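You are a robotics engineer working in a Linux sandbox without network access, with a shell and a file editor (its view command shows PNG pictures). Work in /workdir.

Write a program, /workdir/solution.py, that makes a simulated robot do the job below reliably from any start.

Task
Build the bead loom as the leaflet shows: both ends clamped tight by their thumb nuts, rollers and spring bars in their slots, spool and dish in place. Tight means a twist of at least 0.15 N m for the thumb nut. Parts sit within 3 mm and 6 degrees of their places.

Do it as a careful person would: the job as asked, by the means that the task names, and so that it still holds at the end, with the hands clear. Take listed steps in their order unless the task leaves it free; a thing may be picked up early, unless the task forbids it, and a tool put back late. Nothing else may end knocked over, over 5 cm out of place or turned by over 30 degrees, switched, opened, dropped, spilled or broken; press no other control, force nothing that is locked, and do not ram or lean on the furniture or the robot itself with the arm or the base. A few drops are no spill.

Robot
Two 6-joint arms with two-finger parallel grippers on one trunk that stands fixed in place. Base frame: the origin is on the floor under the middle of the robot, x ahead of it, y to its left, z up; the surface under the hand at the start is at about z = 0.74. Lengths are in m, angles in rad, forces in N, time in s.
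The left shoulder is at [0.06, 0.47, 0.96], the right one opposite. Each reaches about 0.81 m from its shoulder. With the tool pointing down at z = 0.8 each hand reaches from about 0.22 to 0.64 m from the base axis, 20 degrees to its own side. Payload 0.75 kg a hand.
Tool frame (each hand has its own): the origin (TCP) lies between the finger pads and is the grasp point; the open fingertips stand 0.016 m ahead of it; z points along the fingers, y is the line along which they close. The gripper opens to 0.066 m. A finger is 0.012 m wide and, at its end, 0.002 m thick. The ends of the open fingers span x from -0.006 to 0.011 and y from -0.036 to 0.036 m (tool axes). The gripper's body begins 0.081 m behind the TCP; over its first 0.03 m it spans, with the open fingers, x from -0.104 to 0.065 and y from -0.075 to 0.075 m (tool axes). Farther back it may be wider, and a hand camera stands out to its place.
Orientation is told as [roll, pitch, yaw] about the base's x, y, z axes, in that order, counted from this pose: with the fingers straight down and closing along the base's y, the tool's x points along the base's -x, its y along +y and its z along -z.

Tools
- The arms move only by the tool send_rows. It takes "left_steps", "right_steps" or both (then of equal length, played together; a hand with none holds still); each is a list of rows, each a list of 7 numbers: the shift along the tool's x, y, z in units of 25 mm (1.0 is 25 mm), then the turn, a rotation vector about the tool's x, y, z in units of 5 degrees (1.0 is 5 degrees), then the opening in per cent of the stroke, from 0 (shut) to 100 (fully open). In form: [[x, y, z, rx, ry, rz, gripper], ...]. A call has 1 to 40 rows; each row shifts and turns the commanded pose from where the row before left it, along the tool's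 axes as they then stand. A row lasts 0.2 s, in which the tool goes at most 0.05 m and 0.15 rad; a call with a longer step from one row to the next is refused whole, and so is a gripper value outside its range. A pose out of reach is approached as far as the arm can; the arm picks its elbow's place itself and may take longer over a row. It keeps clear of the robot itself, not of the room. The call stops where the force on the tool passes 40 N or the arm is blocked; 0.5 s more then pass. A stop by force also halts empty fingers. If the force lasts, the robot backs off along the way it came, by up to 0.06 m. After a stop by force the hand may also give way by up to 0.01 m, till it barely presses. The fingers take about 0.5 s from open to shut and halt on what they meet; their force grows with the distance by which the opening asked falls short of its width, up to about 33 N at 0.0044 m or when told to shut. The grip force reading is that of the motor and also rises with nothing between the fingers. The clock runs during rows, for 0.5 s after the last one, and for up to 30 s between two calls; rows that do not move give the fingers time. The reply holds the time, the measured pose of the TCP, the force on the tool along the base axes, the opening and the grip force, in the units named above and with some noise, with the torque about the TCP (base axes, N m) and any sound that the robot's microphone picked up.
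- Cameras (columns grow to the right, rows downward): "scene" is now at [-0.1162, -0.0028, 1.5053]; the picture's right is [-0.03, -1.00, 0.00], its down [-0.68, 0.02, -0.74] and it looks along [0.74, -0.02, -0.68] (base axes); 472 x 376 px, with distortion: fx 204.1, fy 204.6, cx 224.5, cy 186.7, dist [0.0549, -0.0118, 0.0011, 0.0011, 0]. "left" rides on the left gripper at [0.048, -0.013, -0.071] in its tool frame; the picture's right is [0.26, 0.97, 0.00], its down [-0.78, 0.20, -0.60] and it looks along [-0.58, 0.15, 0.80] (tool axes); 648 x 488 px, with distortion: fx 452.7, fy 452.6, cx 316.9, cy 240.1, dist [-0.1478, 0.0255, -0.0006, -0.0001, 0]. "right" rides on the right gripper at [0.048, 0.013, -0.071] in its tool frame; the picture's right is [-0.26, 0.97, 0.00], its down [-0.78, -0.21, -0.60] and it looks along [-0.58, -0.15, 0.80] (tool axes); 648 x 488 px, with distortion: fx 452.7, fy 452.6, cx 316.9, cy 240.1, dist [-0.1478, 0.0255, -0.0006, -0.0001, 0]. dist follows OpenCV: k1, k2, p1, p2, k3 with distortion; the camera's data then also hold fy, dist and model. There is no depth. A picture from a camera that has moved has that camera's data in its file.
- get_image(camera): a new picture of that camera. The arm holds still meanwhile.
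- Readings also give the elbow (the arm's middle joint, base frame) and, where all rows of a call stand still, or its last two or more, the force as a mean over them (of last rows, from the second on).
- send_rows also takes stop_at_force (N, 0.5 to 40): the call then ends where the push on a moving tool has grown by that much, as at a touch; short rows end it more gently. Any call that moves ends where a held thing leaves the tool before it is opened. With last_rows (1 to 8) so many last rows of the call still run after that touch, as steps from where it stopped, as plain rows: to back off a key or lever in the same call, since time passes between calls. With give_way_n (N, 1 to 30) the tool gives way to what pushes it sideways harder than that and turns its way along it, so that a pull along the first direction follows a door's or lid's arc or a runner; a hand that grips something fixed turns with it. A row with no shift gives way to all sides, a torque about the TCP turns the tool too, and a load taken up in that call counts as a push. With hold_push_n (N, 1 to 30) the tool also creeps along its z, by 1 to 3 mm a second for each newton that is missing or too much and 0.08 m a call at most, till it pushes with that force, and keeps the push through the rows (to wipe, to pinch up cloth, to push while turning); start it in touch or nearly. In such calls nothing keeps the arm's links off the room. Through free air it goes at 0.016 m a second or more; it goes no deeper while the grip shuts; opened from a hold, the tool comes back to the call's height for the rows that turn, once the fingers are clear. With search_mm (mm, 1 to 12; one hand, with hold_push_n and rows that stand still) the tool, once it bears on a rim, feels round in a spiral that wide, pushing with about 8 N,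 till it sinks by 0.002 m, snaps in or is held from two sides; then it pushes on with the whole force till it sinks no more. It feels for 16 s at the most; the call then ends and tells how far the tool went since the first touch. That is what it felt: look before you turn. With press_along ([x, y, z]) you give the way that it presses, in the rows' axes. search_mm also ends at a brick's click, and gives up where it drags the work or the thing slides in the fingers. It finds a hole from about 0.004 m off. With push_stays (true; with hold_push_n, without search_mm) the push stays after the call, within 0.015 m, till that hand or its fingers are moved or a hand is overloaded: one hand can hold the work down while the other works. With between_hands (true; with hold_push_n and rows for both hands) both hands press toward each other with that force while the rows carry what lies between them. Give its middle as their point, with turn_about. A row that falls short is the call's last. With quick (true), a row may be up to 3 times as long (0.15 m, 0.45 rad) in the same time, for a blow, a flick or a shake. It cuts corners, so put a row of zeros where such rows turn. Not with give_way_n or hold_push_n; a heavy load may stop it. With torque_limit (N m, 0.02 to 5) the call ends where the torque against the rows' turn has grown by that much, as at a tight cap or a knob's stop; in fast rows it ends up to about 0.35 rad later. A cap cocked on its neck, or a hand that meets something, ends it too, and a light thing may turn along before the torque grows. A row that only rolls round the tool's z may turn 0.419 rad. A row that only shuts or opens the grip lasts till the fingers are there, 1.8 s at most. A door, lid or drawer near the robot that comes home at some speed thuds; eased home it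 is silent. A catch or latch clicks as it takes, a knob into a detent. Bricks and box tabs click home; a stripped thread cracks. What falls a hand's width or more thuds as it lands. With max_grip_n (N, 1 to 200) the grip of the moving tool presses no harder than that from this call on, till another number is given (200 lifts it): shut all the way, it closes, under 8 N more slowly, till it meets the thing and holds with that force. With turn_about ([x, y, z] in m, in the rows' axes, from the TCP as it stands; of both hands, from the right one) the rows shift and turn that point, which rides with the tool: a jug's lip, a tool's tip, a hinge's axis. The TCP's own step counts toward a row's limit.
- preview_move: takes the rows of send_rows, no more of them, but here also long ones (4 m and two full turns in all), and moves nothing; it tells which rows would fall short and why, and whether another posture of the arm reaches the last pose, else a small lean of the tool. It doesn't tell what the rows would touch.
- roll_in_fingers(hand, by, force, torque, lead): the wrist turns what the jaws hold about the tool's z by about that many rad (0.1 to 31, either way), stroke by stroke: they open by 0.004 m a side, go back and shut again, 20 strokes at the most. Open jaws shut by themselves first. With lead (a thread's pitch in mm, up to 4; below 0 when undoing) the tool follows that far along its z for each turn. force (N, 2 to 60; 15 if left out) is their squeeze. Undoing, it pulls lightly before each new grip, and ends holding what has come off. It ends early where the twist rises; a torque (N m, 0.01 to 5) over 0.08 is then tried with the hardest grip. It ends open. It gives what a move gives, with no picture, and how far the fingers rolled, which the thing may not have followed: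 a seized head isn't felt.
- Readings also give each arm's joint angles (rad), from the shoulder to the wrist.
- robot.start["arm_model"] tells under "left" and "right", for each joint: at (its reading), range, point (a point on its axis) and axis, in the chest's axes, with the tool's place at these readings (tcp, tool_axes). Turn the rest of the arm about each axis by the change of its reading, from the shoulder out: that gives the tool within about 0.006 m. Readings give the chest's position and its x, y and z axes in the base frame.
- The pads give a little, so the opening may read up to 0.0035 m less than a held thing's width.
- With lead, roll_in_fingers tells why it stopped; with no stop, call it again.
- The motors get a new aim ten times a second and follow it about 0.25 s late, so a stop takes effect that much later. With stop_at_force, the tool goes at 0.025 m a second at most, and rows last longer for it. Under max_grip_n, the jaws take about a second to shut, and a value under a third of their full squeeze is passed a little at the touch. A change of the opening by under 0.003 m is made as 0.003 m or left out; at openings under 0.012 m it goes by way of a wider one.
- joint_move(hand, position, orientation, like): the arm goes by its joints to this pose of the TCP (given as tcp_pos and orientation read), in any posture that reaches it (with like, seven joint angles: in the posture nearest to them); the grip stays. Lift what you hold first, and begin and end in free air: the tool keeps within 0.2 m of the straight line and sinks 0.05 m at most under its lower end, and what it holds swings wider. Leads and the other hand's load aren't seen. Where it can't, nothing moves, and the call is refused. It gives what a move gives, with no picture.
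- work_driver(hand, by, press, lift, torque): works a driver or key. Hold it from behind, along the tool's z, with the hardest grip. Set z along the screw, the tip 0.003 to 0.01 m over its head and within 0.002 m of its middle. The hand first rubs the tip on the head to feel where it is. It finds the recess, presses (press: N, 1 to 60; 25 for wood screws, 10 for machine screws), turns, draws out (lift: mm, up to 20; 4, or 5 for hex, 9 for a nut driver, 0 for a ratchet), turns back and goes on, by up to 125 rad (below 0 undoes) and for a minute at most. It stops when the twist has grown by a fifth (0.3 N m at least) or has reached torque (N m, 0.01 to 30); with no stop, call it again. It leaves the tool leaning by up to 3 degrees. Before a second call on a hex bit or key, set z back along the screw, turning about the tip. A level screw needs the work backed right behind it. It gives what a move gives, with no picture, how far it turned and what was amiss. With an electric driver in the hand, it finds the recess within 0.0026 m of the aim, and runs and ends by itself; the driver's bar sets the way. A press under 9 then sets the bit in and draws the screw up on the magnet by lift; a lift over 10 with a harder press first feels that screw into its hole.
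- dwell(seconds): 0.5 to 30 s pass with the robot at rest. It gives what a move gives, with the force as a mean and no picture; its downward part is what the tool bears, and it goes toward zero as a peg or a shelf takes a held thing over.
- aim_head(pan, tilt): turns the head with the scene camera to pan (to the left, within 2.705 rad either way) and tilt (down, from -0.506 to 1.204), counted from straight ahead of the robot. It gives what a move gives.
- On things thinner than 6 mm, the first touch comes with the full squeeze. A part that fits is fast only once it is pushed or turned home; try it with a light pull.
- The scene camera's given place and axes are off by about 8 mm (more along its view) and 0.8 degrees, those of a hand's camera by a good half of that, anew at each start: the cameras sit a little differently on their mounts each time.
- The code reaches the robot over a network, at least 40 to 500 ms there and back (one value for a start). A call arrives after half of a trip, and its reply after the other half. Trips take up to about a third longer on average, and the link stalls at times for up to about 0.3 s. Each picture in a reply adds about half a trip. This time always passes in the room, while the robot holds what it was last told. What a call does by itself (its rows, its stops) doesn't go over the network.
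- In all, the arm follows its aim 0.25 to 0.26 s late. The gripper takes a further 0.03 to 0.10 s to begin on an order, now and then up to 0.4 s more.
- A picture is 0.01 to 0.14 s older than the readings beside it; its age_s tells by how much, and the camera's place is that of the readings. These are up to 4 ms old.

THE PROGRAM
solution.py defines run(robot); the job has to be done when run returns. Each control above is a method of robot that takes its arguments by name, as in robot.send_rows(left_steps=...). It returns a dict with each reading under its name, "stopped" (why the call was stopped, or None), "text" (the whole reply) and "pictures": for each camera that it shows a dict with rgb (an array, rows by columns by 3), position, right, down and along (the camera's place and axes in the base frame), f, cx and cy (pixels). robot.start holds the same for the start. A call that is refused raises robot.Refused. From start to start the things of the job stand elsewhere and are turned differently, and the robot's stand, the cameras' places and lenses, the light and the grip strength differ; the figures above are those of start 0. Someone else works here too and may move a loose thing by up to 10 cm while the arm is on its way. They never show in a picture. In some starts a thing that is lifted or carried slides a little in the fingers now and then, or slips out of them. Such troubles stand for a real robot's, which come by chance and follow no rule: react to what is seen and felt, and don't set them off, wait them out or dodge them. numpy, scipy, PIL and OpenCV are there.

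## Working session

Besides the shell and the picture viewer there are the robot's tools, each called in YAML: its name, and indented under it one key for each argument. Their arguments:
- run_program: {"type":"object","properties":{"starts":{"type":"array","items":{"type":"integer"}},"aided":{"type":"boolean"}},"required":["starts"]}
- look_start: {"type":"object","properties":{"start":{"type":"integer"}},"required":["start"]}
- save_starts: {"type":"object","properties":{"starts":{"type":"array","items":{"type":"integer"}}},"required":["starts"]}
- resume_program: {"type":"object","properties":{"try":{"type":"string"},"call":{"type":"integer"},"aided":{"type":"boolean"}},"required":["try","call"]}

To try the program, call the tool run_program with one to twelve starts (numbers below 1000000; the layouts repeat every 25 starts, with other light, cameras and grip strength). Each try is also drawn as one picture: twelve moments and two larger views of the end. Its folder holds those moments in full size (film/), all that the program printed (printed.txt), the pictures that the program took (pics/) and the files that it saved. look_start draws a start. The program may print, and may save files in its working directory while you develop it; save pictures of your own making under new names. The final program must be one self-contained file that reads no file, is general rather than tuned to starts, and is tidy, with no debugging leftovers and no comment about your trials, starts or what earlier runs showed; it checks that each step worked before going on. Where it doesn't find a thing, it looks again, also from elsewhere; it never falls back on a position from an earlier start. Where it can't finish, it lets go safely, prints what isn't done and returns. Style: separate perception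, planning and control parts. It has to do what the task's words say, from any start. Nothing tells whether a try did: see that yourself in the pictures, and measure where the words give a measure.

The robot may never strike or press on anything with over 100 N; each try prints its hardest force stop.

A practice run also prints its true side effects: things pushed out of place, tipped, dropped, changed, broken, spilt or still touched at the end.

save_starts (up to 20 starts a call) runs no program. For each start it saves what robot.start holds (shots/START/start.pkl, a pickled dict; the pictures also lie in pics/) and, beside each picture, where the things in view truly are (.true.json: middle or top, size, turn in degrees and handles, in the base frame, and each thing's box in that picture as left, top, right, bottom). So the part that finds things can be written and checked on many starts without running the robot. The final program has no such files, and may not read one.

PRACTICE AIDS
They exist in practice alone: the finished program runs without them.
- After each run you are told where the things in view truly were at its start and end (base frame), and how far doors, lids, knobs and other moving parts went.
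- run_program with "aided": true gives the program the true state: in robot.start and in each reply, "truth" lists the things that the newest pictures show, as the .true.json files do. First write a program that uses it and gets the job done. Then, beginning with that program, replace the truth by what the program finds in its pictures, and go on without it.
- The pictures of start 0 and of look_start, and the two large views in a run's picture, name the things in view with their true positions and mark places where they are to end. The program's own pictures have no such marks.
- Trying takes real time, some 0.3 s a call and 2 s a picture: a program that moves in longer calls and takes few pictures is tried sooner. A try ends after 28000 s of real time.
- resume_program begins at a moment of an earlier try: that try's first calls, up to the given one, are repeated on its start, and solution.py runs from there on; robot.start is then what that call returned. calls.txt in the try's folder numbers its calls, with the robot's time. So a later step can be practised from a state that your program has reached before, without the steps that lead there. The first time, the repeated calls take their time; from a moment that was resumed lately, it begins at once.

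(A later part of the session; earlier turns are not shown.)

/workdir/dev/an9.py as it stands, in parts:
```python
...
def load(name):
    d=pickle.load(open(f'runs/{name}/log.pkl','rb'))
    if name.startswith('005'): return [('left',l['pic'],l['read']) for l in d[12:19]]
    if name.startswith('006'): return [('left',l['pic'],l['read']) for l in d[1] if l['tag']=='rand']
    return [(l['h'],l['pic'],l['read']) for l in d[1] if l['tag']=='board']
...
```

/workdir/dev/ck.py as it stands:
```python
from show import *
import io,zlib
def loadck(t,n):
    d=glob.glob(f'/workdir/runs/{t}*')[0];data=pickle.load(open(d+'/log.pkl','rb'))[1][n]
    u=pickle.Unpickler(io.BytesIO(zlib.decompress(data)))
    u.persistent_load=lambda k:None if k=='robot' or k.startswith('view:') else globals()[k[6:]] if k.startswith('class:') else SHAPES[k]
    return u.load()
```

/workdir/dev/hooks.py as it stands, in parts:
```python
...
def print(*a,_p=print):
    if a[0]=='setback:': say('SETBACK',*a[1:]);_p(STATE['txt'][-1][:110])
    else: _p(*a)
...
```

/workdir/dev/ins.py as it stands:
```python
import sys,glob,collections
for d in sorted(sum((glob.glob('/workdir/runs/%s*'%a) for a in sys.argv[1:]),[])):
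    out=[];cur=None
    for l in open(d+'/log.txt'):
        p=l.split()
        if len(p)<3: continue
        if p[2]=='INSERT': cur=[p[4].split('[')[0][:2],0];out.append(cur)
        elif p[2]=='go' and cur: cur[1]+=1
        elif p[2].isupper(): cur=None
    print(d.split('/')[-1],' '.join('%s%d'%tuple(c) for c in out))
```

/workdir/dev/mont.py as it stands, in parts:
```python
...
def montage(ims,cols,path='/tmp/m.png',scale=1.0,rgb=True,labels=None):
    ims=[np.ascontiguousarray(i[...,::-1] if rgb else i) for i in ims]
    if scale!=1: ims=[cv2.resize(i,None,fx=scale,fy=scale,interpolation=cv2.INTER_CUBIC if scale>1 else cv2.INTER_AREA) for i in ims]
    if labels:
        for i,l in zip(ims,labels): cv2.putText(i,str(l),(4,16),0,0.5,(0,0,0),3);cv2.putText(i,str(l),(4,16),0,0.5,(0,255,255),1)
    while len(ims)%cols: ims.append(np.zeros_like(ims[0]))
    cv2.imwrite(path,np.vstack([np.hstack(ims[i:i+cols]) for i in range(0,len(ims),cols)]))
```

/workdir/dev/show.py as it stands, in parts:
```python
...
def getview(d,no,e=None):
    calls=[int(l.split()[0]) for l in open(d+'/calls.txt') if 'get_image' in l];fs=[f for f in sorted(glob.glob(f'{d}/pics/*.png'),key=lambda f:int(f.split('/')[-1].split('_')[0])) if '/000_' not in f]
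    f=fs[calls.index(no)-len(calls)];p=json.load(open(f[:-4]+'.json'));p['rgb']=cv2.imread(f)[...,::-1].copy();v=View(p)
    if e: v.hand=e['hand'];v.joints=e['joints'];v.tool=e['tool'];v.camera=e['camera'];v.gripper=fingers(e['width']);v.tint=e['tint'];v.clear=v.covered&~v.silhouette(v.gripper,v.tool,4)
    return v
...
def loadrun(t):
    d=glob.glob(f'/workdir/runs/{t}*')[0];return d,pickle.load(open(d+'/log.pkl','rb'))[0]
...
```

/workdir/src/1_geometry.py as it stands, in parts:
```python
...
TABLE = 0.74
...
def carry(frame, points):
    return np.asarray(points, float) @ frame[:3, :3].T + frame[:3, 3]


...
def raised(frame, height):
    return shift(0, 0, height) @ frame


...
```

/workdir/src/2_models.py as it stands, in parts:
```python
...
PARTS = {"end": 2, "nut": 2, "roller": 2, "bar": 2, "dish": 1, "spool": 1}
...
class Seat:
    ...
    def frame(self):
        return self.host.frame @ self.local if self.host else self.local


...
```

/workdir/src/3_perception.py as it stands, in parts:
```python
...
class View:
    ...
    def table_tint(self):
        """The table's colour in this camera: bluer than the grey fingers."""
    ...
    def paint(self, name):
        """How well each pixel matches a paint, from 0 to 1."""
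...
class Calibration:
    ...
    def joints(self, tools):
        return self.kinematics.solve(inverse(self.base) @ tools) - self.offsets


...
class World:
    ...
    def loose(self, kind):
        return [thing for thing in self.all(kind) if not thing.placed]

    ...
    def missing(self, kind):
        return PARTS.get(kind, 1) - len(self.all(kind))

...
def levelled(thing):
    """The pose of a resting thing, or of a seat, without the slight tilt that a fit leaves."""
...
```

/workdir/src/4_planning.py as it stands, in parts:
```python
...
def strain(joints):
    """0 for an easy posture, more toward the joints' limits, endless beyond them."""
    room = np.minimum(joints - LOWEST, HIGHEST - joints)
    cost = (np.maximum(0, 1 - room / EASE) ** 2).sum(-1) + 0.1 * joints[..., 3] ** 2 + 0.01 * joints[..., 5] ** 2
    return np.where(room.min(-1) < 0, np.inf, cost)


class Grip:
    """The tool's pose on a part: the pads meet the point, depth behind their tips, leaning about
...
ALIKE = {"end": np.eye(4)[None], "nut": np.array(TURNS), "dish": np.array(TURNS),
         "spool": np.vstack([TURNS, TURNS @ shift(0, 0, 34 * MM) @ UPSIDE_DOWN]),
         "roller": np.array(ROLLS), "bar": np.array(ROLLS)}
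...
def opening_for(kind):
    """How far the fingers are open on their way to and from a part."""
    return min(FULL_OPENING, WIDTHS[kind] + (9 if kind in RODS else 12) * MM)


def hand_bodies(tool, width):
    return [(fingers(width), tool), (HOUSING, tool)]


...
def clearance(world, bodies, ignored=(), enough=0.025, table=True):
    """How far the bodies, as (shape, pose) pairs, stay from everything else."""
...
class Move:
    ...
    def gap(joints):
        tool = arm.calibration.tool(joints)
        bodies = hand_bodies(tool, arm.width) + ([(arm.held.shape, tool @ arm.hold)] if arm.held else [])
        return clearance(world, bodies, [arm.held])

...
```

```bash
cd /workdir/dev; L=../runs/034_start103/log.txt; awk '$1>=412 && $1<=540' $L | cut -c1-175 | grep -v "fit.* m0.[0-3]" | head -190
```

```text
412 952s   go l [ 320.69  378.52 1004.2 ] err [ 0.69 -1.48  4.2  -0.23 -0.68 -0.17] F [5.7, -2.3, 0.4] w65.5
413 956s   go r [ 636.8  -163.84  805.03] err [-1.84  2.9   4.84  0.24 -0.23  0.15] F [-9.8, -4.1, 3.1] w65.7
415 961s   go r [ 657.58 -176.58  848.73] err [ 0.24 -2.51 -0.57 -0.15  0.29 -0.24] F [-13.0, -4.3, 0.0] w65.7
416 961s SETBACK the spool isn't where it was
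416 961s RECOVER
418 964s   grip 66.0 -> 65.7 0.1 [ 657.97 -176.54  849.03]
419 965s   go r [ 658.24 -176.61  870.02] err [ 0.28 -0.07  0.02 -0.19 -0.23  0.12] F [0.8, -0.2, -4.2] w65.7
420 966s joint_move {'hand': 'right'} stopped: None 
420 966s CHECKPOINT
420 966s SEARCH 
421 968s   go r [ 623.89 -179.33  967.8 ] err [ 0.33  2.13 -1.94 -0.05  0.08 -0.17] F [14.3, 5.9, -0.2] w65.7
422 968s   fit 422 spool  m0.90 e0.90 p0.69 s1.00 [10.08 -6.99 -0.79 -0.46 -0.48  3.2 ]
422 968s   fit 422 spool  m0.45 e0.55 p0.47 s1.00 [-1.8  -0.62  1.97 35.5  61.65 -1.85]
423 972s   go r [ 649.09 -207.67  840.92] err [-3.59  0.42 -2.24 -0.04  0.69  0.05] F [-12.6, -4.5, 1.3] w65.7
425 976s   go r [ 629.27 -218.58  829.76] err [-0.36 -0.32 -2.96  0.11  0.44 -0.17] F [13.8, 6.2, -3.7] w65.7
427 979s   go r [ 624.69 -227.68  827.96] err [-0.79 -0.85 -0.55  0.05  0.12 -0.18] F [13.6, 5.3, -4.6] w65.7
429 983s   go r [ 669.84 -250.91  834.91] err [ 0.85 -0.53 -1.54 -0.23 -0.15 -0.  ] F [-4.6, -1.1, 0.3] w65.7
430 983s   fit 424 spool  m0.82 e0.82 p0.76 s1.00 [ 1.38 -1.06 -0.1  -1.73 -2.3  -0.49]
430 983s   fit 426 spool  m0.81 e0.81 p0.89 s1.00 [ 2.29  0.09 -1.15  0.45 -0.68 -3.28]
430 983s   fit 428 spool  m0.88 e0.88 p0.87 s1.00 [ 2.34  0.76 -1.04  0.32 -0.74  2.66]
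430 983s   fit 430 spool  m0.49 e0.49 p0.83 s1.00 [-0.22  6.88 -5.19  4.41  0.   -3.09]
430 983s   fit 426 spool  m0.41 e0.52 p0.45 s1.00 [-0.44 12.03  2.96 41.61 23.73 42.95]
430 983s   fit 430 spool  m0.50 e0.58 p0.50 s1.00 [-14.06   6.05  14.48 -26.31 -45.91 -33.48]
430 983s CHECKPOINT
430 983s CARRY_OUT right spool[ 676.9 -209.8  740.4]->spool[396.4  90.5 759.8] cost 0.7 lean 28
430 983s TAKE right spool[ 676.9 -209.8  740.4] 
431 998s   go r [ 638.83 -224.27  808.79] err [ 0.13 -0.54 -1.61 -0.15  0.1   0.38] F [13.9, 4.8, -4.0] w65.7
432 998s   fit 432 spool  m0.91 e0.91 p0.85 s1.00 [ 0.65 -0.18 -0.33  0.49 -0.68  0.  ]
433 1000s   go r [ 658.32 -219.3   808.12] err [-0.15 -0.06  0.09 -0.1   0.02  0.12] F [-13.3, -5.8, 1.5] w38.8
434 1001s   go r [ 667.38 -216.26  793.23] err [ 1.73 -0.5   0.21 -0.19 -0.05 -0.2 ] F [-2.0, 0.0, 2.2] w38.8
435 1002s   go r [ 665.76 -216.79  791.79] err [ 0.1  -1.03 -1.23 -0.11  0.26 -0.09] F [17.9, 6.1, -4.4] w38.8
436 1004s   go r [ 672.09 -212.04  776.69] err [-0.94  0.16 -0.94 -0.06  0.14 -0.16] F [-15.4, -5.7, 2.9] w38.8
437 1004s   go r [ 673.57 -210.92  772.6 ] err [-1.56  0.25 -0.61 -0.22  0.    0.08] F [-14.8, -5.9, 2.5] w38.8
438 1006s   go r [ 674.19 -209.22  773.08] err [-0.94  1.95 -0.13  0.37  0.06  0.32] F [-15.7, -6.5, 1.8] w38.8
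439 1006s   go r [ 675.65 -210.2   773.87] err [ 0.52  0.97  0.66 -0.08 -0.29  0.3 ] F [-15.8, -6.3, 1.7] w38.8
440 1008s   grip 0.0 -> 26.8 32.8 [ 675.76 -210.53  773.66]
440 1008s LIFT right spool[ 677.5 -210.   740. ]
441 1010s   go r [ 678.3  -210.94  807.75] err [ 2.54 -0.41  4.09  0.03 -0.41  0.06] F [7.8, 3.5, -6.2] w26.8
441 1010s BRING right spool[396.4  90.5 759.8]
442 1018s   go r [393.31  89.55 857.68] err [-2.44  0.75 -1.93 -0.24  0.15  0.33] F [11.7, 15.4, -3.4] w26.8
443 1018s   fit 443 spool held m0.72 e0.72 p0.88 s1.00 [ 1.14  0.16 -0.9  -0.2  -0.86  0.11]
443 1018s   fit 443 loom01  m0.80 e0.80 p0.92 s0.28 [ 0.82 -0.6   0.02  0.16 -0.12 -0.01]
444 1020s   go r [398.76  89.44 846.75] err [ 1.46 -0.45 -2.91 -0.23  0.    0.  ] F [-9.3, -12.4, 0.7] w26.8
445 1021s   go r [398.68  89.04 829.77] err [ 1.38 -0.85 -1.88 -0.18  0.07 -0.25] F [-2.5, -4.1, 1.5] w26.8
446 1021s   fit 446 spool held m0.73 e0.73 p0.89 s1.00 [ 0.02 -0.   -0.03  0.01  0.01 -0.  ]
446 1021s INSERT right spool[397.2  89.8 760.1] 
447 1023s   go r [399.11  89.57 825.97] err [ 1.79 -0.35  1.33 -0.08  0.03 -0.23] F [1.3, 2.3, 2.5] w26.8
448 1024s   go r [398.46  89.19 823.68] err [ 1.15 -0.73 -0.96 -0.07  0.03 -0.32] F [1.3, 2.6, 3.3] w26.8
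449 1025s   go r [397.6   89.73 818.14] err [ 0.29 -0.19  3.46  0.19 -0.04  0.14] F [-0.5, -0.8, 7.6] w26.8
450 1026s   go r [396.39  88.39 816.79] err [-0.92 -1.52 -5.35 -0.35  0.11 -0.02] F [-6.7, -10.4, 0.9] w26.8
451 1028s   go r [397.48  90.35 812.99] err [ 0.16  0.43  5.19 -0.01 -0.13  0.02] F [-8.6, -13.2, 6.6] w26.8
452 1029s   go r [397.7   90.93 809.47] err [ 0.38  1.02  5.48  0.49 -0.4   0.2 ] F [1.2, 2.3, 6.2] w26.8
453 1030s   go r [398.    91.22 808.54] err [ 0.69  1.3   8.08  0.47 -0.29  0.25] F [-11.5, -18.8, 8.6] w26.8
454 1032s   go r [397.13  90.33 808.85] err [-0.24  1.02 -3.69 -0.07  0.07  0.17] F [11.7, 17.4, -10.1] w26.8
455 1034s   go r [397.16  90.4  808.08] err [-0.21  1.08  8.23  0.24  0.   -0.35] F [-9.1, -13.6, 10.5] w26.8
456 1036s   go r [397.09  90.42 807.9 ] err [-0.74 -0.16 -4.18 -0.32  0.15 -0.26] F [-8.0, -12.0, 2.7] w26.8
457 1037s   go r [397.3   90.75 807.05] err [-0.53  0.16  8.15 -0.01  0.05  0.18] F [-3.1, -5.0, 12.1] w26.8
458 1039s   go r [396.74  89.58 807.65] err [ 0.45 -0.15 -3.4   0.24  0.17 -0.26] F [3.6, 5.9, -8.7] w26.8
459 1041s   go r [396.53  89.61 807.3 ] err [ 0.24 -0.12  8.65  0.12 -0.26  0.08] F [-3.7, -6.5, 10.0] w26.8
460 1042s   go r [396.82  89.83 807.15] err [-1.51  0.55 -4.15 -0.14  0.2   0.11] F [-9.0, -13.4, 5.0] w26.8
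461 1044s   go r [397.16  90.05 806.33] err [-1.17  0.78  8.18  0.12  0.22  0.01] F [-2.8, -4.5, 12.2] w26.8
462 1045s   go r [397.01  90.09 806.18] err [ 0.04 -1.12 -4.15 -0.46  0.42 -0.28] F [-10.4, -16.1, 6.1] w26.8
463 1046s   go r [397.11  90.19 805.88] err [ 0.14 -1.02  8.7  -0.51  0.33 -0.1 ] F [-6.9, -13.1, 13.4] w26.8
464 1048s   go r [395.    87.94 806.18] err [-1.64 -0.67 -3.7  -0.38 -0.06  0.7 ] F [11.9, 18.0, -10.2] w26.8
465 1050s   go r [394.84  87.81 805.34] err [-1.8  -0.8   8.16 -0.09 -0.07 -0.25] F [-7.4, -14.2, 11.7] w26.8
466 1051s   go r [394.96  88.14 804.99] err [-3.84 -2.32 -4.35 -0.95  0.62 -0.06] F [-12.6, -17.1, 1.5] w26.8
467 1053s   go r [397.03  90.81 804.65] err [-1.77  0.34  8.65 -0.23  0.4  -0.11] F [-12.9, -18.8, 11.9] w26.8
468 1054s   go r [394.96  88.74 804.65] err [-0.78 -1.82 -4.   -0.73 -0.22  0.49] F [12.3, 16.8, -11.9] w26.8
469 1057s   go r [395.31  89.11 802.42] err [-0.43 -1.45  6.77 -0.16 -0.2   0.19] F [-8.4, -15.7, 11.5] w26.8
470 1058s   go r [395.82  90.3  801.32] err [ 0.07 -0.26  7.9  -0.16 -0.21  0.18] F [-13.4, -21.1, 11.1] w26.8
471 1060s   go r [393.02  82.12 805.66] err [ -4.3   -7.8  -43.98  -3.02   2.16  -0.  ] F [17.3, 25.8, -24.4] w26.8
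471 1060s BRING right spool[397.2  89.8 760.1]
472 1065s send_rows {} stopped: stopped in row 2 (right hand): the force on the tool passed its limit at 40 N (the readings are from after the stop); the commanded pose is now
472 1065s SETBACK the right arm was stopped: stopped in row 2 (right hand): the force on the tool passed its limit at 40 N (the readings are from after the stop); the commande
472 1065s RECOVER
473 1067s   go r [393.39  82.16 876.81] err [ 1.7   1.9   6.81  0.85 -0.56 -0.  ] F [0.6, 1.6, -4.5] w26.8
474 1068s joint_move {'hand': 'right'} stopped: None 
474 1068s BRING right spool[430.  -75.  739.3]
475 1071s   go r [430.83 -74.98 807.59] err [ 0.65 -0.01 -3.08 -0.06  0.28 -0.08] F [6.8, 8.8, -4.4] w26.8
476 1071s   fit 476 spool held m0.74 e0.74 p0.83 s1.00 [-0.42 -0.05 -0.23  0.16 -3.11 -0.07]
477 1073s   go r [430.57 -73.72 791.91] err [-1.04  0.78 -0.32 -0.07  0.01  0.13] F [-6.5, -7.6, 1.6] w26.8
478 1073s   fit 478 spool held m0.74 e0.74 p0.84 s1.00 [ 0.01 -0.02  0.01  0.02  0.01 -0.01]
478 1073s INSERT right spool[430.  -75.  739.3] 
479 1074s   go r [433.02 -74.61 785.96] err [ 1.41 -0.12  0.72 -0.2   0.31  0.14] F [-4.2, -5.8, 3.2] w26.8
480 1076s   go r [433.07 -73.94 784.94] err [ 1.47  0.55 -0.3  -0.07 -0.4  -0.06] F [1.9, 1.6, 2.3] w26.8
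481 1077s   go r [430.9  -73.57 775.84] err [-0.71  0.92 -0.09  0.29 -0.05 -0.06] F [1.0, 1.8, 2.9] w26.8
482 1078s   go r [431.16 -73.55 773.48] err [-0.45  0.94  4.74  0.2  -0.51  0.14] F [-4.6, -4.4, 11.5] w26.8
482 1078s RELEASE right spool[429.8 -73.9 740.5]
484 1080s   grip 39.0 -> 38.8 0.1 [431.17 -73.75 773.59]
485 1082s   go r [413.64 -79.99 814.19] err [ 0.09  0.16 -0.34  0.09  0.05 -0.23] F [6.5, 6.9, -5.4] w38.8
485 1082s CHECKPOINT
485 1082s SLIDE_BOARD left end[504.1 106.3 760.3]  
485 1082s TAKE left end[504.1 106.3 760.3] 
486 1086s   go r [ 321.14 -380.38 1002.05] err [ 1.14 -0.38  2.05  0.23 -0.47  0.18] F [6.9, 1.4, 0.2] w38.8
487 1090s   go l [485.99  76.27 901.99] err [-1.45 -3.25 -2.    0.19  0.13 -0.82] F [-11.9, 11.4, -1.7] w65.5
488 1090s   fit 488 end  m0.46 e0.46 p0.77 s0.78 [-4.14 -2.13  0.57 -0.18 -0.2   2.74]
488 1090s   fit 488 loom01  m0.42 e0.44 p0.57 s0.37 [ 2.72 -3.83  0.19 -0.02  0.03  2.87]
488 1090s   fit 488 loom01  m0.74 e0.74 p0.77 s0.36 [-4.81 -8.64  0.67 -0.12 -0.02  2.98]
488 1090s   fit 488 loom01  m0.80 e0.80 p0.81 s0.35 [ 0.04  0.1   0.2  -0.02 -0.17 -0.03]
489 1095s   go l [472.14  86.72 862.58] err [ 0.73 -0.31 -1.68  0.21  0.11  0.02] F [13.8, -13.4, -2.0] w65.5
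490 1097s   go l [471.17  87.73 848.87] err [-0.23  0.7   1.6  -0.05 -0.15  0.22] F [-1.3, 0.9, 3.1] w65.5
491 1099s   go l [471.    87.62 787.32] err [-0.41  0.59  2.87 -0.1  -0.22 -0.3 ] F [1.5, -0.7, 3.6] w65.5
492 1100s   go l [469.1   89.24 777.49] err [-2.3   2.21 -1.97  0.41  0.25  0.18] F [-7.2, 7.0, 2.1] w65.5
493 1101s   go l [470.1   86.64 777.54] err [-1.31 -0.4  -1.91  0.06  0.32 -0.14] F [-6.4, 5.9, 2.2] w65.5
494 1102s   go l [471.19  86.02 779.91] err [-0.22 -1.01  0.46 -0.19  0.06 -0.08] F [1.1, -0.7, -5.3] w65.5
495 1104s   grip 0.0 -> 57.0 33.5 [471.2   86.12 780.43]
496 1105s   go l [468.93  91.21 780.53] err [ 2.13  0.65  0.22 -0.09 -0.19 -0.24] F [14.6, -13.5, 0.2] w57.0
497 1106s   go l [464.28  96.32 780.45] err [ 1.87  1.32  0.26 -0.01 -0.04  0.1 ] F [13.8, -11.9, -1.0] w57.0
498 1107s   go l [459.51 101.41 780.46] err [ 1.51  1.97  0.38 -0.04 -0.14  0.26] F [14.1, -11.2, -0.3] w57.0
499 1108s   go l [459.19 101.61 780.54] err [ 1.19  2.17  0.46 -0.2  -0.1   0.25] F [-1.2, 4.9, -1.7] w57.0
500 1109s   go l [459.83 100.33 780.35] err [1.83 0.88 0.28 0.02 0.1  0.04] F [-11.1, 14.1, 3.4] w57.0
501 1110s   go l [459.83 100.23 780.25] err [1.83 0.78 0.18 0.02 0.1  0.04] F [-0.4, 5.0, 4.5] w57.0
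501 1110s RELEASE left end[483.8 118.5 760. ]
503 1113s   grip 66.0 -> 65.9 0.1 [460.03 100.33 780.45]
504 1115s   go l [462.11  98.46 870.61] err [ 1.64 -1.88  1.91 -0.38 -0.31  0.18] F [1.0, -1.3, -5.6] w65.9
505 1117s   go l [334.42  28.31 966.53] err [-1.17 -1.16  0.47 -0.42 -0.41 -0.29] F [2.6, -4.1, -2.9] w65.9
506 1117s   fit 506 loom01  m0.88 e0.88 p0.91 s0.51 [ 0.65 -0.9   0.03  0.02 -0.09  0.26]
506 1117s CONFIRM left end[484.2 117.9 760.2]
507 1120s   go l [449.48 102.16 919.96] err [ 0.84  1.35 -0.97  0.14  0.4   0.54] F [-6.7, 5.7, 0.3] w65.9
508 1120s   fit 508 loom01  m0.81 e0.81 p0.77 s0.38 [-0.55  0.83  0.03 -0.02 -0.05 -0.43]
508 1120s   fit 508 end  m0.78 e0.78 p0.87 s0.84 [ 0.05  0.    0.1  -0.   -0.17 -0.11]
508 1120s CHECKPOINT
508 1120s CARRY_OUT right spool[430.  -75.  739.3]->spool[380.2  88.1 760. ] cost 0.5 lean 20
508 1120s TAKE right spool[430.  -75.  739.3] 
509 1124s   go l [ 320.33  378.04 1004.83] err [ 0.33 -1.96  4.83 -0.01 -0.58 -0.22] F [6.0, -2.3, 2.0] w65.9
510 1128s   go r [400.78 -90.09 813.25] err [-1.6   2.55 -1.19 -0.27  0.19  0.27] F [-4.6, -4.7, 2.7] w65.7
511 1128s   fit 511 spool  m0.87 e0.87 p0.82 s1.00 [ 0.77  1.85  0.49  0.41 -0.46 -0.01]
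512 1130s   go r [419.97 -83.   810.38] err [ 0.39 -0.47 -0.48 -0.42  0.1   0.05] F [-6.3, -7.5, 0.8] w38.8
513 1131s   go r [422.36 -79.03 794.  ] err [-1.68 -0.23 -0.89 -0.11  0.23  0.22] F [-6.1, -6.2, 2.9] w38.8
514 1132s   go r [426.82 -75.27 777.66] err [-1.94 -0.44 -0.27 -0.09  0.26  0.16] F [-5.9, -6.6, 4.1] w38.8
515 1133s   go r [430.15 -74.82 773.5 ] err [ 0.08 -1.09  0.27 -0.01 -0.21 -0.08] F [-5.7, -6.6, 3.8] w38.8
516 1134s   grip 0.0 -> 27.0 32.7 [430.74 -74.02 773.4 ]
516 1134s LIFT right spool[430.8 -73.1 739.8]
517 1136s   go r [431.58 -74.79 800.71] err [ 0.84 -0.77 -2.69 -0.11  0.2  -0.1 ] F [-0.1, 0.3, -6.0] w27.0
517 1136s BRING right spool[380.2  88.1 760. ]
518 1142s   go r [380.77  62.64 862.4 ] err [ 0.89  0.05  2.6   0.23 -0.1   0.21] F [-1.5, -3.3, 1.8] w27.0
519 1142s   fit 519 spool held m0.69 e0.69 p0.91 s1.00 [ 0.8   0.11 -1.17 -0.16 -0.54  0.05]
519 1142s   fit 519 loom01  m0.82 e0.84 p0.93 s0.19 [ 1.19 -1.46 -0.27  0.66 -0.13  0.53]
520 1145s   go r [382.79  84.92 845.41] err [ 1.19 -1.98 -3.58  0.09 -0.12  0.07] F [-8.4, -15.5, 0.5] w27.0
521 1146s   go r [385.53  90.17 834.79] err [ 3.93  3.28  3.8   0.52 -0.39  0.11] F [-5.0, -9.7, 1.1] w27.0
522 1146s   fit 522 spool held m0.69 e0.69 p0.91 s1.00 [-0.01  0.    0.01  0.03 -0.   -0.01]
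522 1146s INSERT right spool[381.1  86.2 760. ] 
523 1148s   go r [382.24  86.2  819.9 ] err [ 0.63 -0.69 -4.09 -0.15  0.03  0.09] F [4.0, 5.8, 1.8] w27.0
524 1149s   go r [380.7   84.76 820.41] err [-0.92 -2.12 -3.59 -0.49  0.25  0.13] F [10.1, 17.4, -4.1] w27.0
525 1152s   go r [380.79  86.56 811.1 ] err [-0.82 -0.33 -0.31  0.15  0.12 -0.33] F [-0.2, -1.9, 4.2] w27.0
526 1153s   go r [381.05  86.45 800.6 ] err [-0.57 -0.43 -1.5  -0.26  0.26 -0.12] F [-8.2, -13.0, 0.9] w27.0
527 1154s   go r [381.28  87.08 793.41] err [-0.33  0.2   1.81 -0.31  0.17 -0.07] F [-4.7, -8.8, 7.1] w27.0
528 1155s   go r [381.24  87.37 792.61] err [-0.37  0.49  3.31  0.2  -0.27  0.31] F [2.3, 2.7, 12.4] w27.0
528 1155s RELEASE right spool[380.9  86.8 759.8]
530 1158s   grip 39.0 -> 39.0 0.0 [381.07  87.25 793.01]
531 1159s   go r [372.54  74.49 834.46] err [ 0.09 -0.14 -1.34  0.06  0.07 -0.12] F [9.4, 14.3, -3.8] w39.0
531 1159s CONFIRM right spool[381.1  86.2 760. ]
532 1160s   go r [345.16  46.58 859.72] err [ 0.99  2.37  0.22  0.46 -0.2   0.38] F [7.0, 13.6, -1.9] w65.9
533 1160s   fit 533 loom01  m0.84 e0.84 p0.91 s0.38 [ 0.13  0.33 -0.23  0.14 -0.44 -0.31]
533 1160s   fit 533 spool  m0.85 e0.85 p0.88 s1.00 [0.26 0.49 0.24 0.5  0.04 0.  ]
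533 1160s CHECKPOINT
533 1160s SETBACK the dish or its place is out of reach
533 1160s RECOVER
535 1163s   grip 66.0 -> 65.9 0.1 [344.97  46.08 859.42]
536 1164s   go r [345.88  47.49 871.55] err [ 0.91  1.42  1.55 -0.12 -0.09 -0.03] F [0.5, 0.3, -6.6] w65.9
537 1166s joint_move {'hand': 'right'} stopped: None 
537 1166s CHECKPOINT
537 1166s SETBACK the dish or its place is out of reach
537 1166s RECOVER
539 1168s   grip 66.0 -> 65.9 0.0 [346.02  47.59 874.17]
540 1168s   go r [346.02  47.59 874.17] err [ 0. -0. -0. -0. -0.  0.] F [2.1, 4.1, -0.1] w65.9
```

View /workdir/runs/034_start103/film.png

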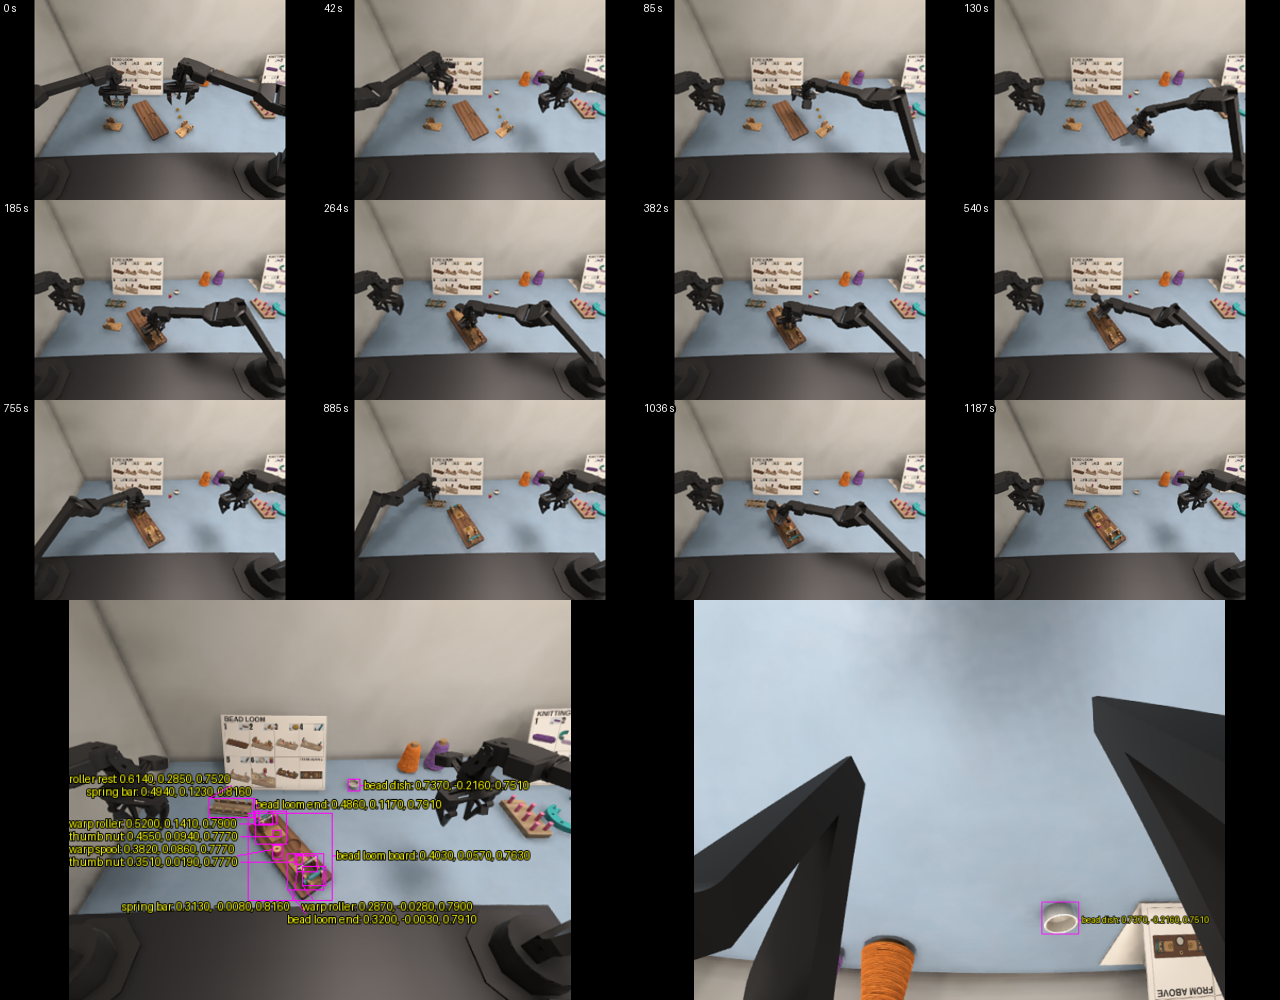

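```bash
cd /workdir/dev; cat > an29.py <<'EOF'
from ck import *
b=loadck('034_start103',533);w=b.world;th=w.loose('dish')[0];arm=b.arms[1]
print(th.frame[:3,3],np.linalg.norm(th.frame[:2,3]-arm.kinematics.shoulder[:2]),'offsets',np.degrees(arm.calibration.offsets))
for lean in (35,40,45,50,55,60,65,70):
    g=Grip((0,0,15),3.5,lean);fr=levelled(th)@ALIKE['dish'];tools=fr@g.local;J=arm.calibration.joints(tools);i=J[:,2].argmax()
    ab=arm.calibration.joints(raised(tools,.035))
    bodies=hand_bodies(tools[i],opening_for('dish'))
    print(lean,J[i].round(3),'above',ab[i,2].round(2),'strain',strain(J[i]),'clear',round(clearance(w,bodies,[th])*1e3,1),'clutter',[round(w.clutter.gap(carry(f,s.hull)).min()*1e3,1) for s,f in bodies],'table',[round((carry(f,s.hull)[:,2].min()-TABLE)*1e3,1) for s,f in bodies])
print(pickle.load(open('/workdir/shots/3/start.pkl','rb'))['arm_model']['right'])
EOF
python an29.py; grep -h "CARRY_OUT.*dish" ../runs/0*_start3/log.txt ../runs/0*_start28/log.txt ../runs/0*_start53/log.txt 2>/dev/null; python ins.py 034
```

```text
[ 0.74 -0.21  0.74] 0.72398764227894 offsets [ 0.98  0.09 -0.12 -3.04  0.18  2.17]
35 [ 0.34  1.59  0.05  0.05  0.88 -0.02] above 0.11 strain inf clear -12.2 clutter [np.float64(-12.2), np.float64(23.9)] table [np.float64(9.3), np.float64(42.0)]
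40 [ 0.34  1.42  0.44  0.04  0.58 -0.02] above 0.46 strain inf clear -12.3 clutter [np.float64(-12.3), np.float64(24.5)] table [np.float64(9.1), np.float64(33.6)]
45 [ 0.34  1.36  0.6   0.03  0.39 -0.01] above 0.63 strain 0.7380627560481329 clear -12.3 clutter [np.float64(-12.3), np.float64(34.7)] table [np.float64(9.0), np.float64(25.1)]
50 [0.34 1.33 0.72 0.01 0.22 0.01] above 0.75 strain inf clear -12.3 clutter [np.float64(-12.3), np.float64(34.6)] table [np.float64(8.9), np.float64(16.5)]
55 [ 0.34  1.32  0.8  -0.11  0.06  0.13] above 0.84 strain inf clear -12.3 clutter [np.float64(-12.3), np.float64(66.2)] table [np.float64(8.9), np.float64(7.8)]
60 [ 0.34  1.32  0.86 -2.97  0.09  2.99] above 0.9 strain inf clear -12.3 clutter [np.float64(-12.3), np.float64(75.4)] table [np.float64(8.9), np.float64(-0.7)]
65 [ 0.34  1.33  0.91 -3.04  0.23  3.06] above 0.95 strain inf clear -12.3 clutter [np.float64(-12.3), np.float64(77.9)] table [np.float64(8.9), np.float64(-9.2)]
70 [ 0.35  1.35  0.93 -3.05  0.36  3.08] above 0.99 strain inf clear -17.4 clutter [np.float64(-12.3), np.float64(75.7)] table [np.float64(9.1), np.float64(-17.4)]
{'at': [-0.73845, 0.03299, 0.0, 1.61635, -0.00105, 1.52228, -0.73618], 'range': [[-3.05433, 3.05433], [-1.81514, 1.22173], [0.0, 0.0], [0.03491, 3.10669], [-3.05433, 3.05433], [-1.8326, 2.19911], [-3.05433, 3.05433]], 'point': [[0.06, -0.47, -0.048], [0.06, -0.47, 0.0], [0.06, -0.47, 0.0], [0.1113, -0.5167, 0.2979], [0.2588, -0.6509, 0.2822], [0.3325, -0.718, 0.2744], [0.3301, -0.716, 0.1697]], 'axis': [[0.0, 0.0, 1.0], [0.6731, 0.7395, 0.0], [0.0, 0.0, 0.0], [0.6731, 0.7395, 0.0], [0.7372, -0.6711, -0.0784], [0.6731, 0.7396, -0.001], [-0.0228, 0.0193, -0.9996]], 'slides': [False, False, False, False, False, False, False], 'tcp': [0.328, -0.7142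, 0.0747], 'tool_axes': [[-0.9998, 0.0027, 0.022], [0.0031, 0.9998, 0.0193], [-0.022, 0.0193, -0.9996]]}
257 400s CARRY_OUT right dish[ 735.7 -215.9  740.9]->dish[408.4  22.2 755. ] cost 2.3 lean 45
263 413s CARRY_OUT right dish[ 734.5 -214.9  741.4]->dish[408.4  22.2 755. ] cost 2.6 lean 50
442 772s CARRY_OUT right dish[ 736.6 -216.1  740.8]->dish[404.5  26.9 753. ] cost 2.9 lean 45
448 783s CARRY_OUT right dish[ 734.7 -214.4  741.4]->dish[404.5  26.9 753. ] cost 3.2 lean 50
454 821s CARRY_OUT right dish[ 737.  -214.5  740. ]->dish[433.5  27.6 753.1] cost 3.6 lean 50
034_start100 en6 en4 en5 nu3 nu3 ro4 ro5 ba4 ba4 sp9 di4
034_start101 en6 en4 nu4 nu5 ro5 ro6 ba4 ba4 sp11 di4
034_start102 en6 en4 en5 nu4 nu4 ro5 ro5 ba3 ba3 sp6 di3
034_start103 en6 en5 nu4 nu3 ro4 ro5 ba4 ba4 sp25 sp4 sp6
034_start105 en6 en4 en7 nu4 nu6 ro5 ro5 ba4 ba6 sp6 di4
034_start106 en5 en5 en5 nu4 nu4 ro5 ro5 ba6 ba4 sp15 di4
034_start108 en6 en6 nu4 nu4 ro5 ro5 ba4 ba4 sp5 di4
034_start119 en5 en6 nu4 nu5 ro5 ro5 ba3 ba4 sp7 di4
034_start120 en6 en4 en8 nu3 nu4 ro4 ro5 ba9 ba8 sp8 di4
034_start121 en6 en4 en5 nu4 nu4 ro5 ro5 ba4 ba6 sp12 di4
034_start122 en6 en4 en5 nu4 nu4 ro4 ro4 ba4 ba4 sp8 di8
034_start123 en7 en4 en8 nu6 nu14 ro5 ro5 ba4 ba4 sp8 di4
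```

```bash
cd /workdir/dev; grep -n "dish" ../runs/034_start103/log.txt | head -20; cat > an30.py <<'EOF'
from ck import *
ims=[];lab=[]
for d in sorted(glob.glob(f'/workdir/runs/{sys.argv[1]}_*')):
    t=d.split('/')[-1];n=min(pickle.load(open(d+'/log.pkl','rb'))[1]);w=loadck(t,n).world;c=w.clutter
    im=np.zeros(c.CELLS+(3,),np.uint8);im[c.bare]=(90,120,160);im[c.covered&~c.bare]=(200,200,0);im[c.distances<0]=(255,60,60)
    im=cv2.resize(im,None,fx=4,fy=4,interpolation=cv2.INTER_NEAREST)
    for th in w.things:
        p=(carry(th.frame,th.shape.hull)[:,:2]-c.ORIGIN+.005)/c.CELL*4;cv2.polylines(im,[cv2.convexHull(np.int32(p[:,::-1]))],True,(0,255,0))
    ims.append(im[::-1,::-1].copy());lab.append(t+' missing '+','.join(k for k in PARTS if w.missing(k)))
montage(ims,3,labels=lab)
EOF
python an30.py 034
```

```text
28:18 36s   fit 18 dish  m0.29 e0.29 p0.92 s1.00 [32.8   3.28  0.37  0.11 -0.05  0.  ]
54:30 64s   fit 18 dish  m0.27 e0.27 p0.92 s1.00 [38.62  5.26  0.2   0.08  0.03 -0.  ]
74:43 101s   fit 43 dish  m0.92 e0.92 p0.78 s1.00 [24.93  6.52  0.23  0.14  0.03  0.  ]
749:533 1160s SETBACK the dish or its place is out of reach
755:537 1166s SETBACK the dish or its place is out of reach
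761:541 1169s SETBACK the dish or its place is out of reach
767:545 1174s SETBACK the dish or its place is out of reach
773:549 1178s SETBACK the dish or its place is out of reach
```

View /tmp/m.png

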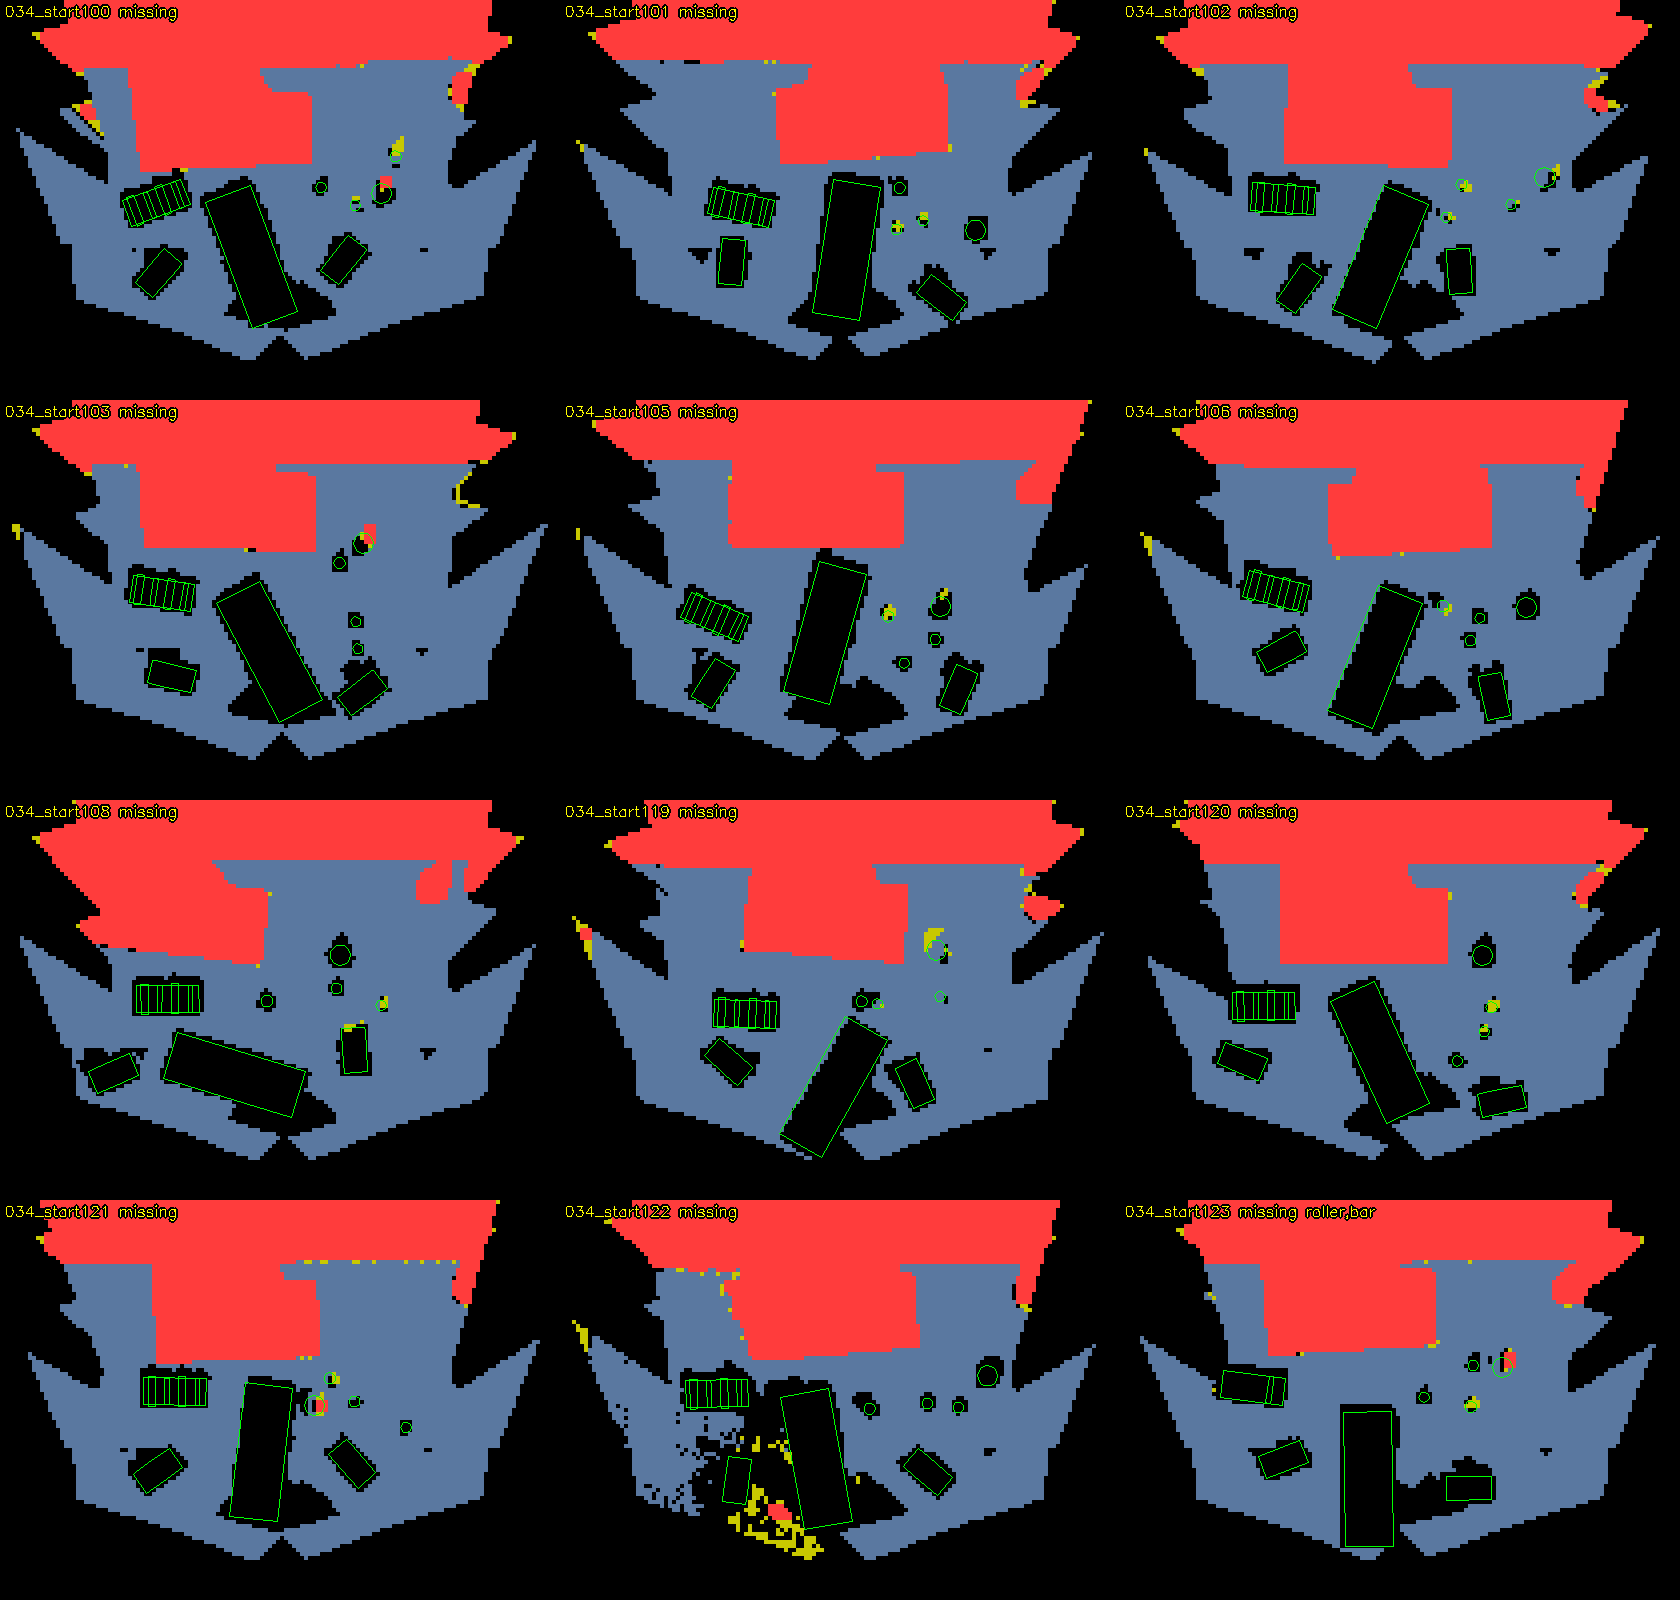

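```bash
cd /workdir/dev; cat > an31.py <<'EOF'
from show import *
d,L=loadrun('034_start122');ims=[];lab=[]
for no in (18,20,22):
    E=[e for e in L if e['tag']=='fit' and e['no']==no]
    if not E: continue
    v=getview(d,no,E[0]);print(no,v.tint,v.table_tint());ims+=[np.uint8(np.clip(v.image,0,255)),np.uint8(np.dstack([v.paint('table')*255]*3))];lab+=[str(no)]*2
    print([(v.image[y,x].round(),(v.warmth[y,x]-v.tint[0]).round(2),(v.greenness[y,x]-v.tint[1]).round(2)) for y,x in ((100,350),(60,500),(200,350),(400,350))])
montage(ims,2,labels=lab,scale=.8)
EOF
python an31.py
```

```text
18 [-0.53  0.02] (np.float32(-0.41526008), np.float32(0.04992032))
[(array([136., 125., 114.], dtype=float32), np.float64(0.7), np.float64(-0.02)), (array([144., 178., 204.], dtype=float32), np.float64(0.19), np.float64(0.02)), (array([138., 123., 106.], dtype=float32), np.float64(0.78), np.float64(-0.01)), (array([ 91., 116., 137.], dtype=float32), np.float64(0.12), np.float64(0.03))]
20 [-0.53  0.02] (np.float32(-0.4458003), np.float32(0.05416107))
[(array([107., 137., 158.], dtype=float32), np.float64(0.14), np.float64(0.03)), (array([ 91., 120., 145.], dtype=float32), np.float64(0.08), np.float64(0.02)), (array([151., 131.,  96.], dtype=float32), np.float64(0.97), np.float64(0.06)), (array([ 97., 130., 151.], dtype=float32), np.float64(0.1), np.float64(0.04))]
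22 [-0.53  0.02] (np.float32(-0.4306097), np.float32(0.05291629))
[(array([112., 146., 171.], dtype=float32), np.float64(0.12), np.float64(0.03)), (array([ 83., 111., 132.], dtype=float32), np.float64(0.07), np.float64(0.04)), (array([25., 35., 42.], dtype=float32), np.float64(0.12), np.float64(0.04)), (array([174., 190., 192.], dtype=float32), np.float64(0.43), np.float64(0.02))]
```

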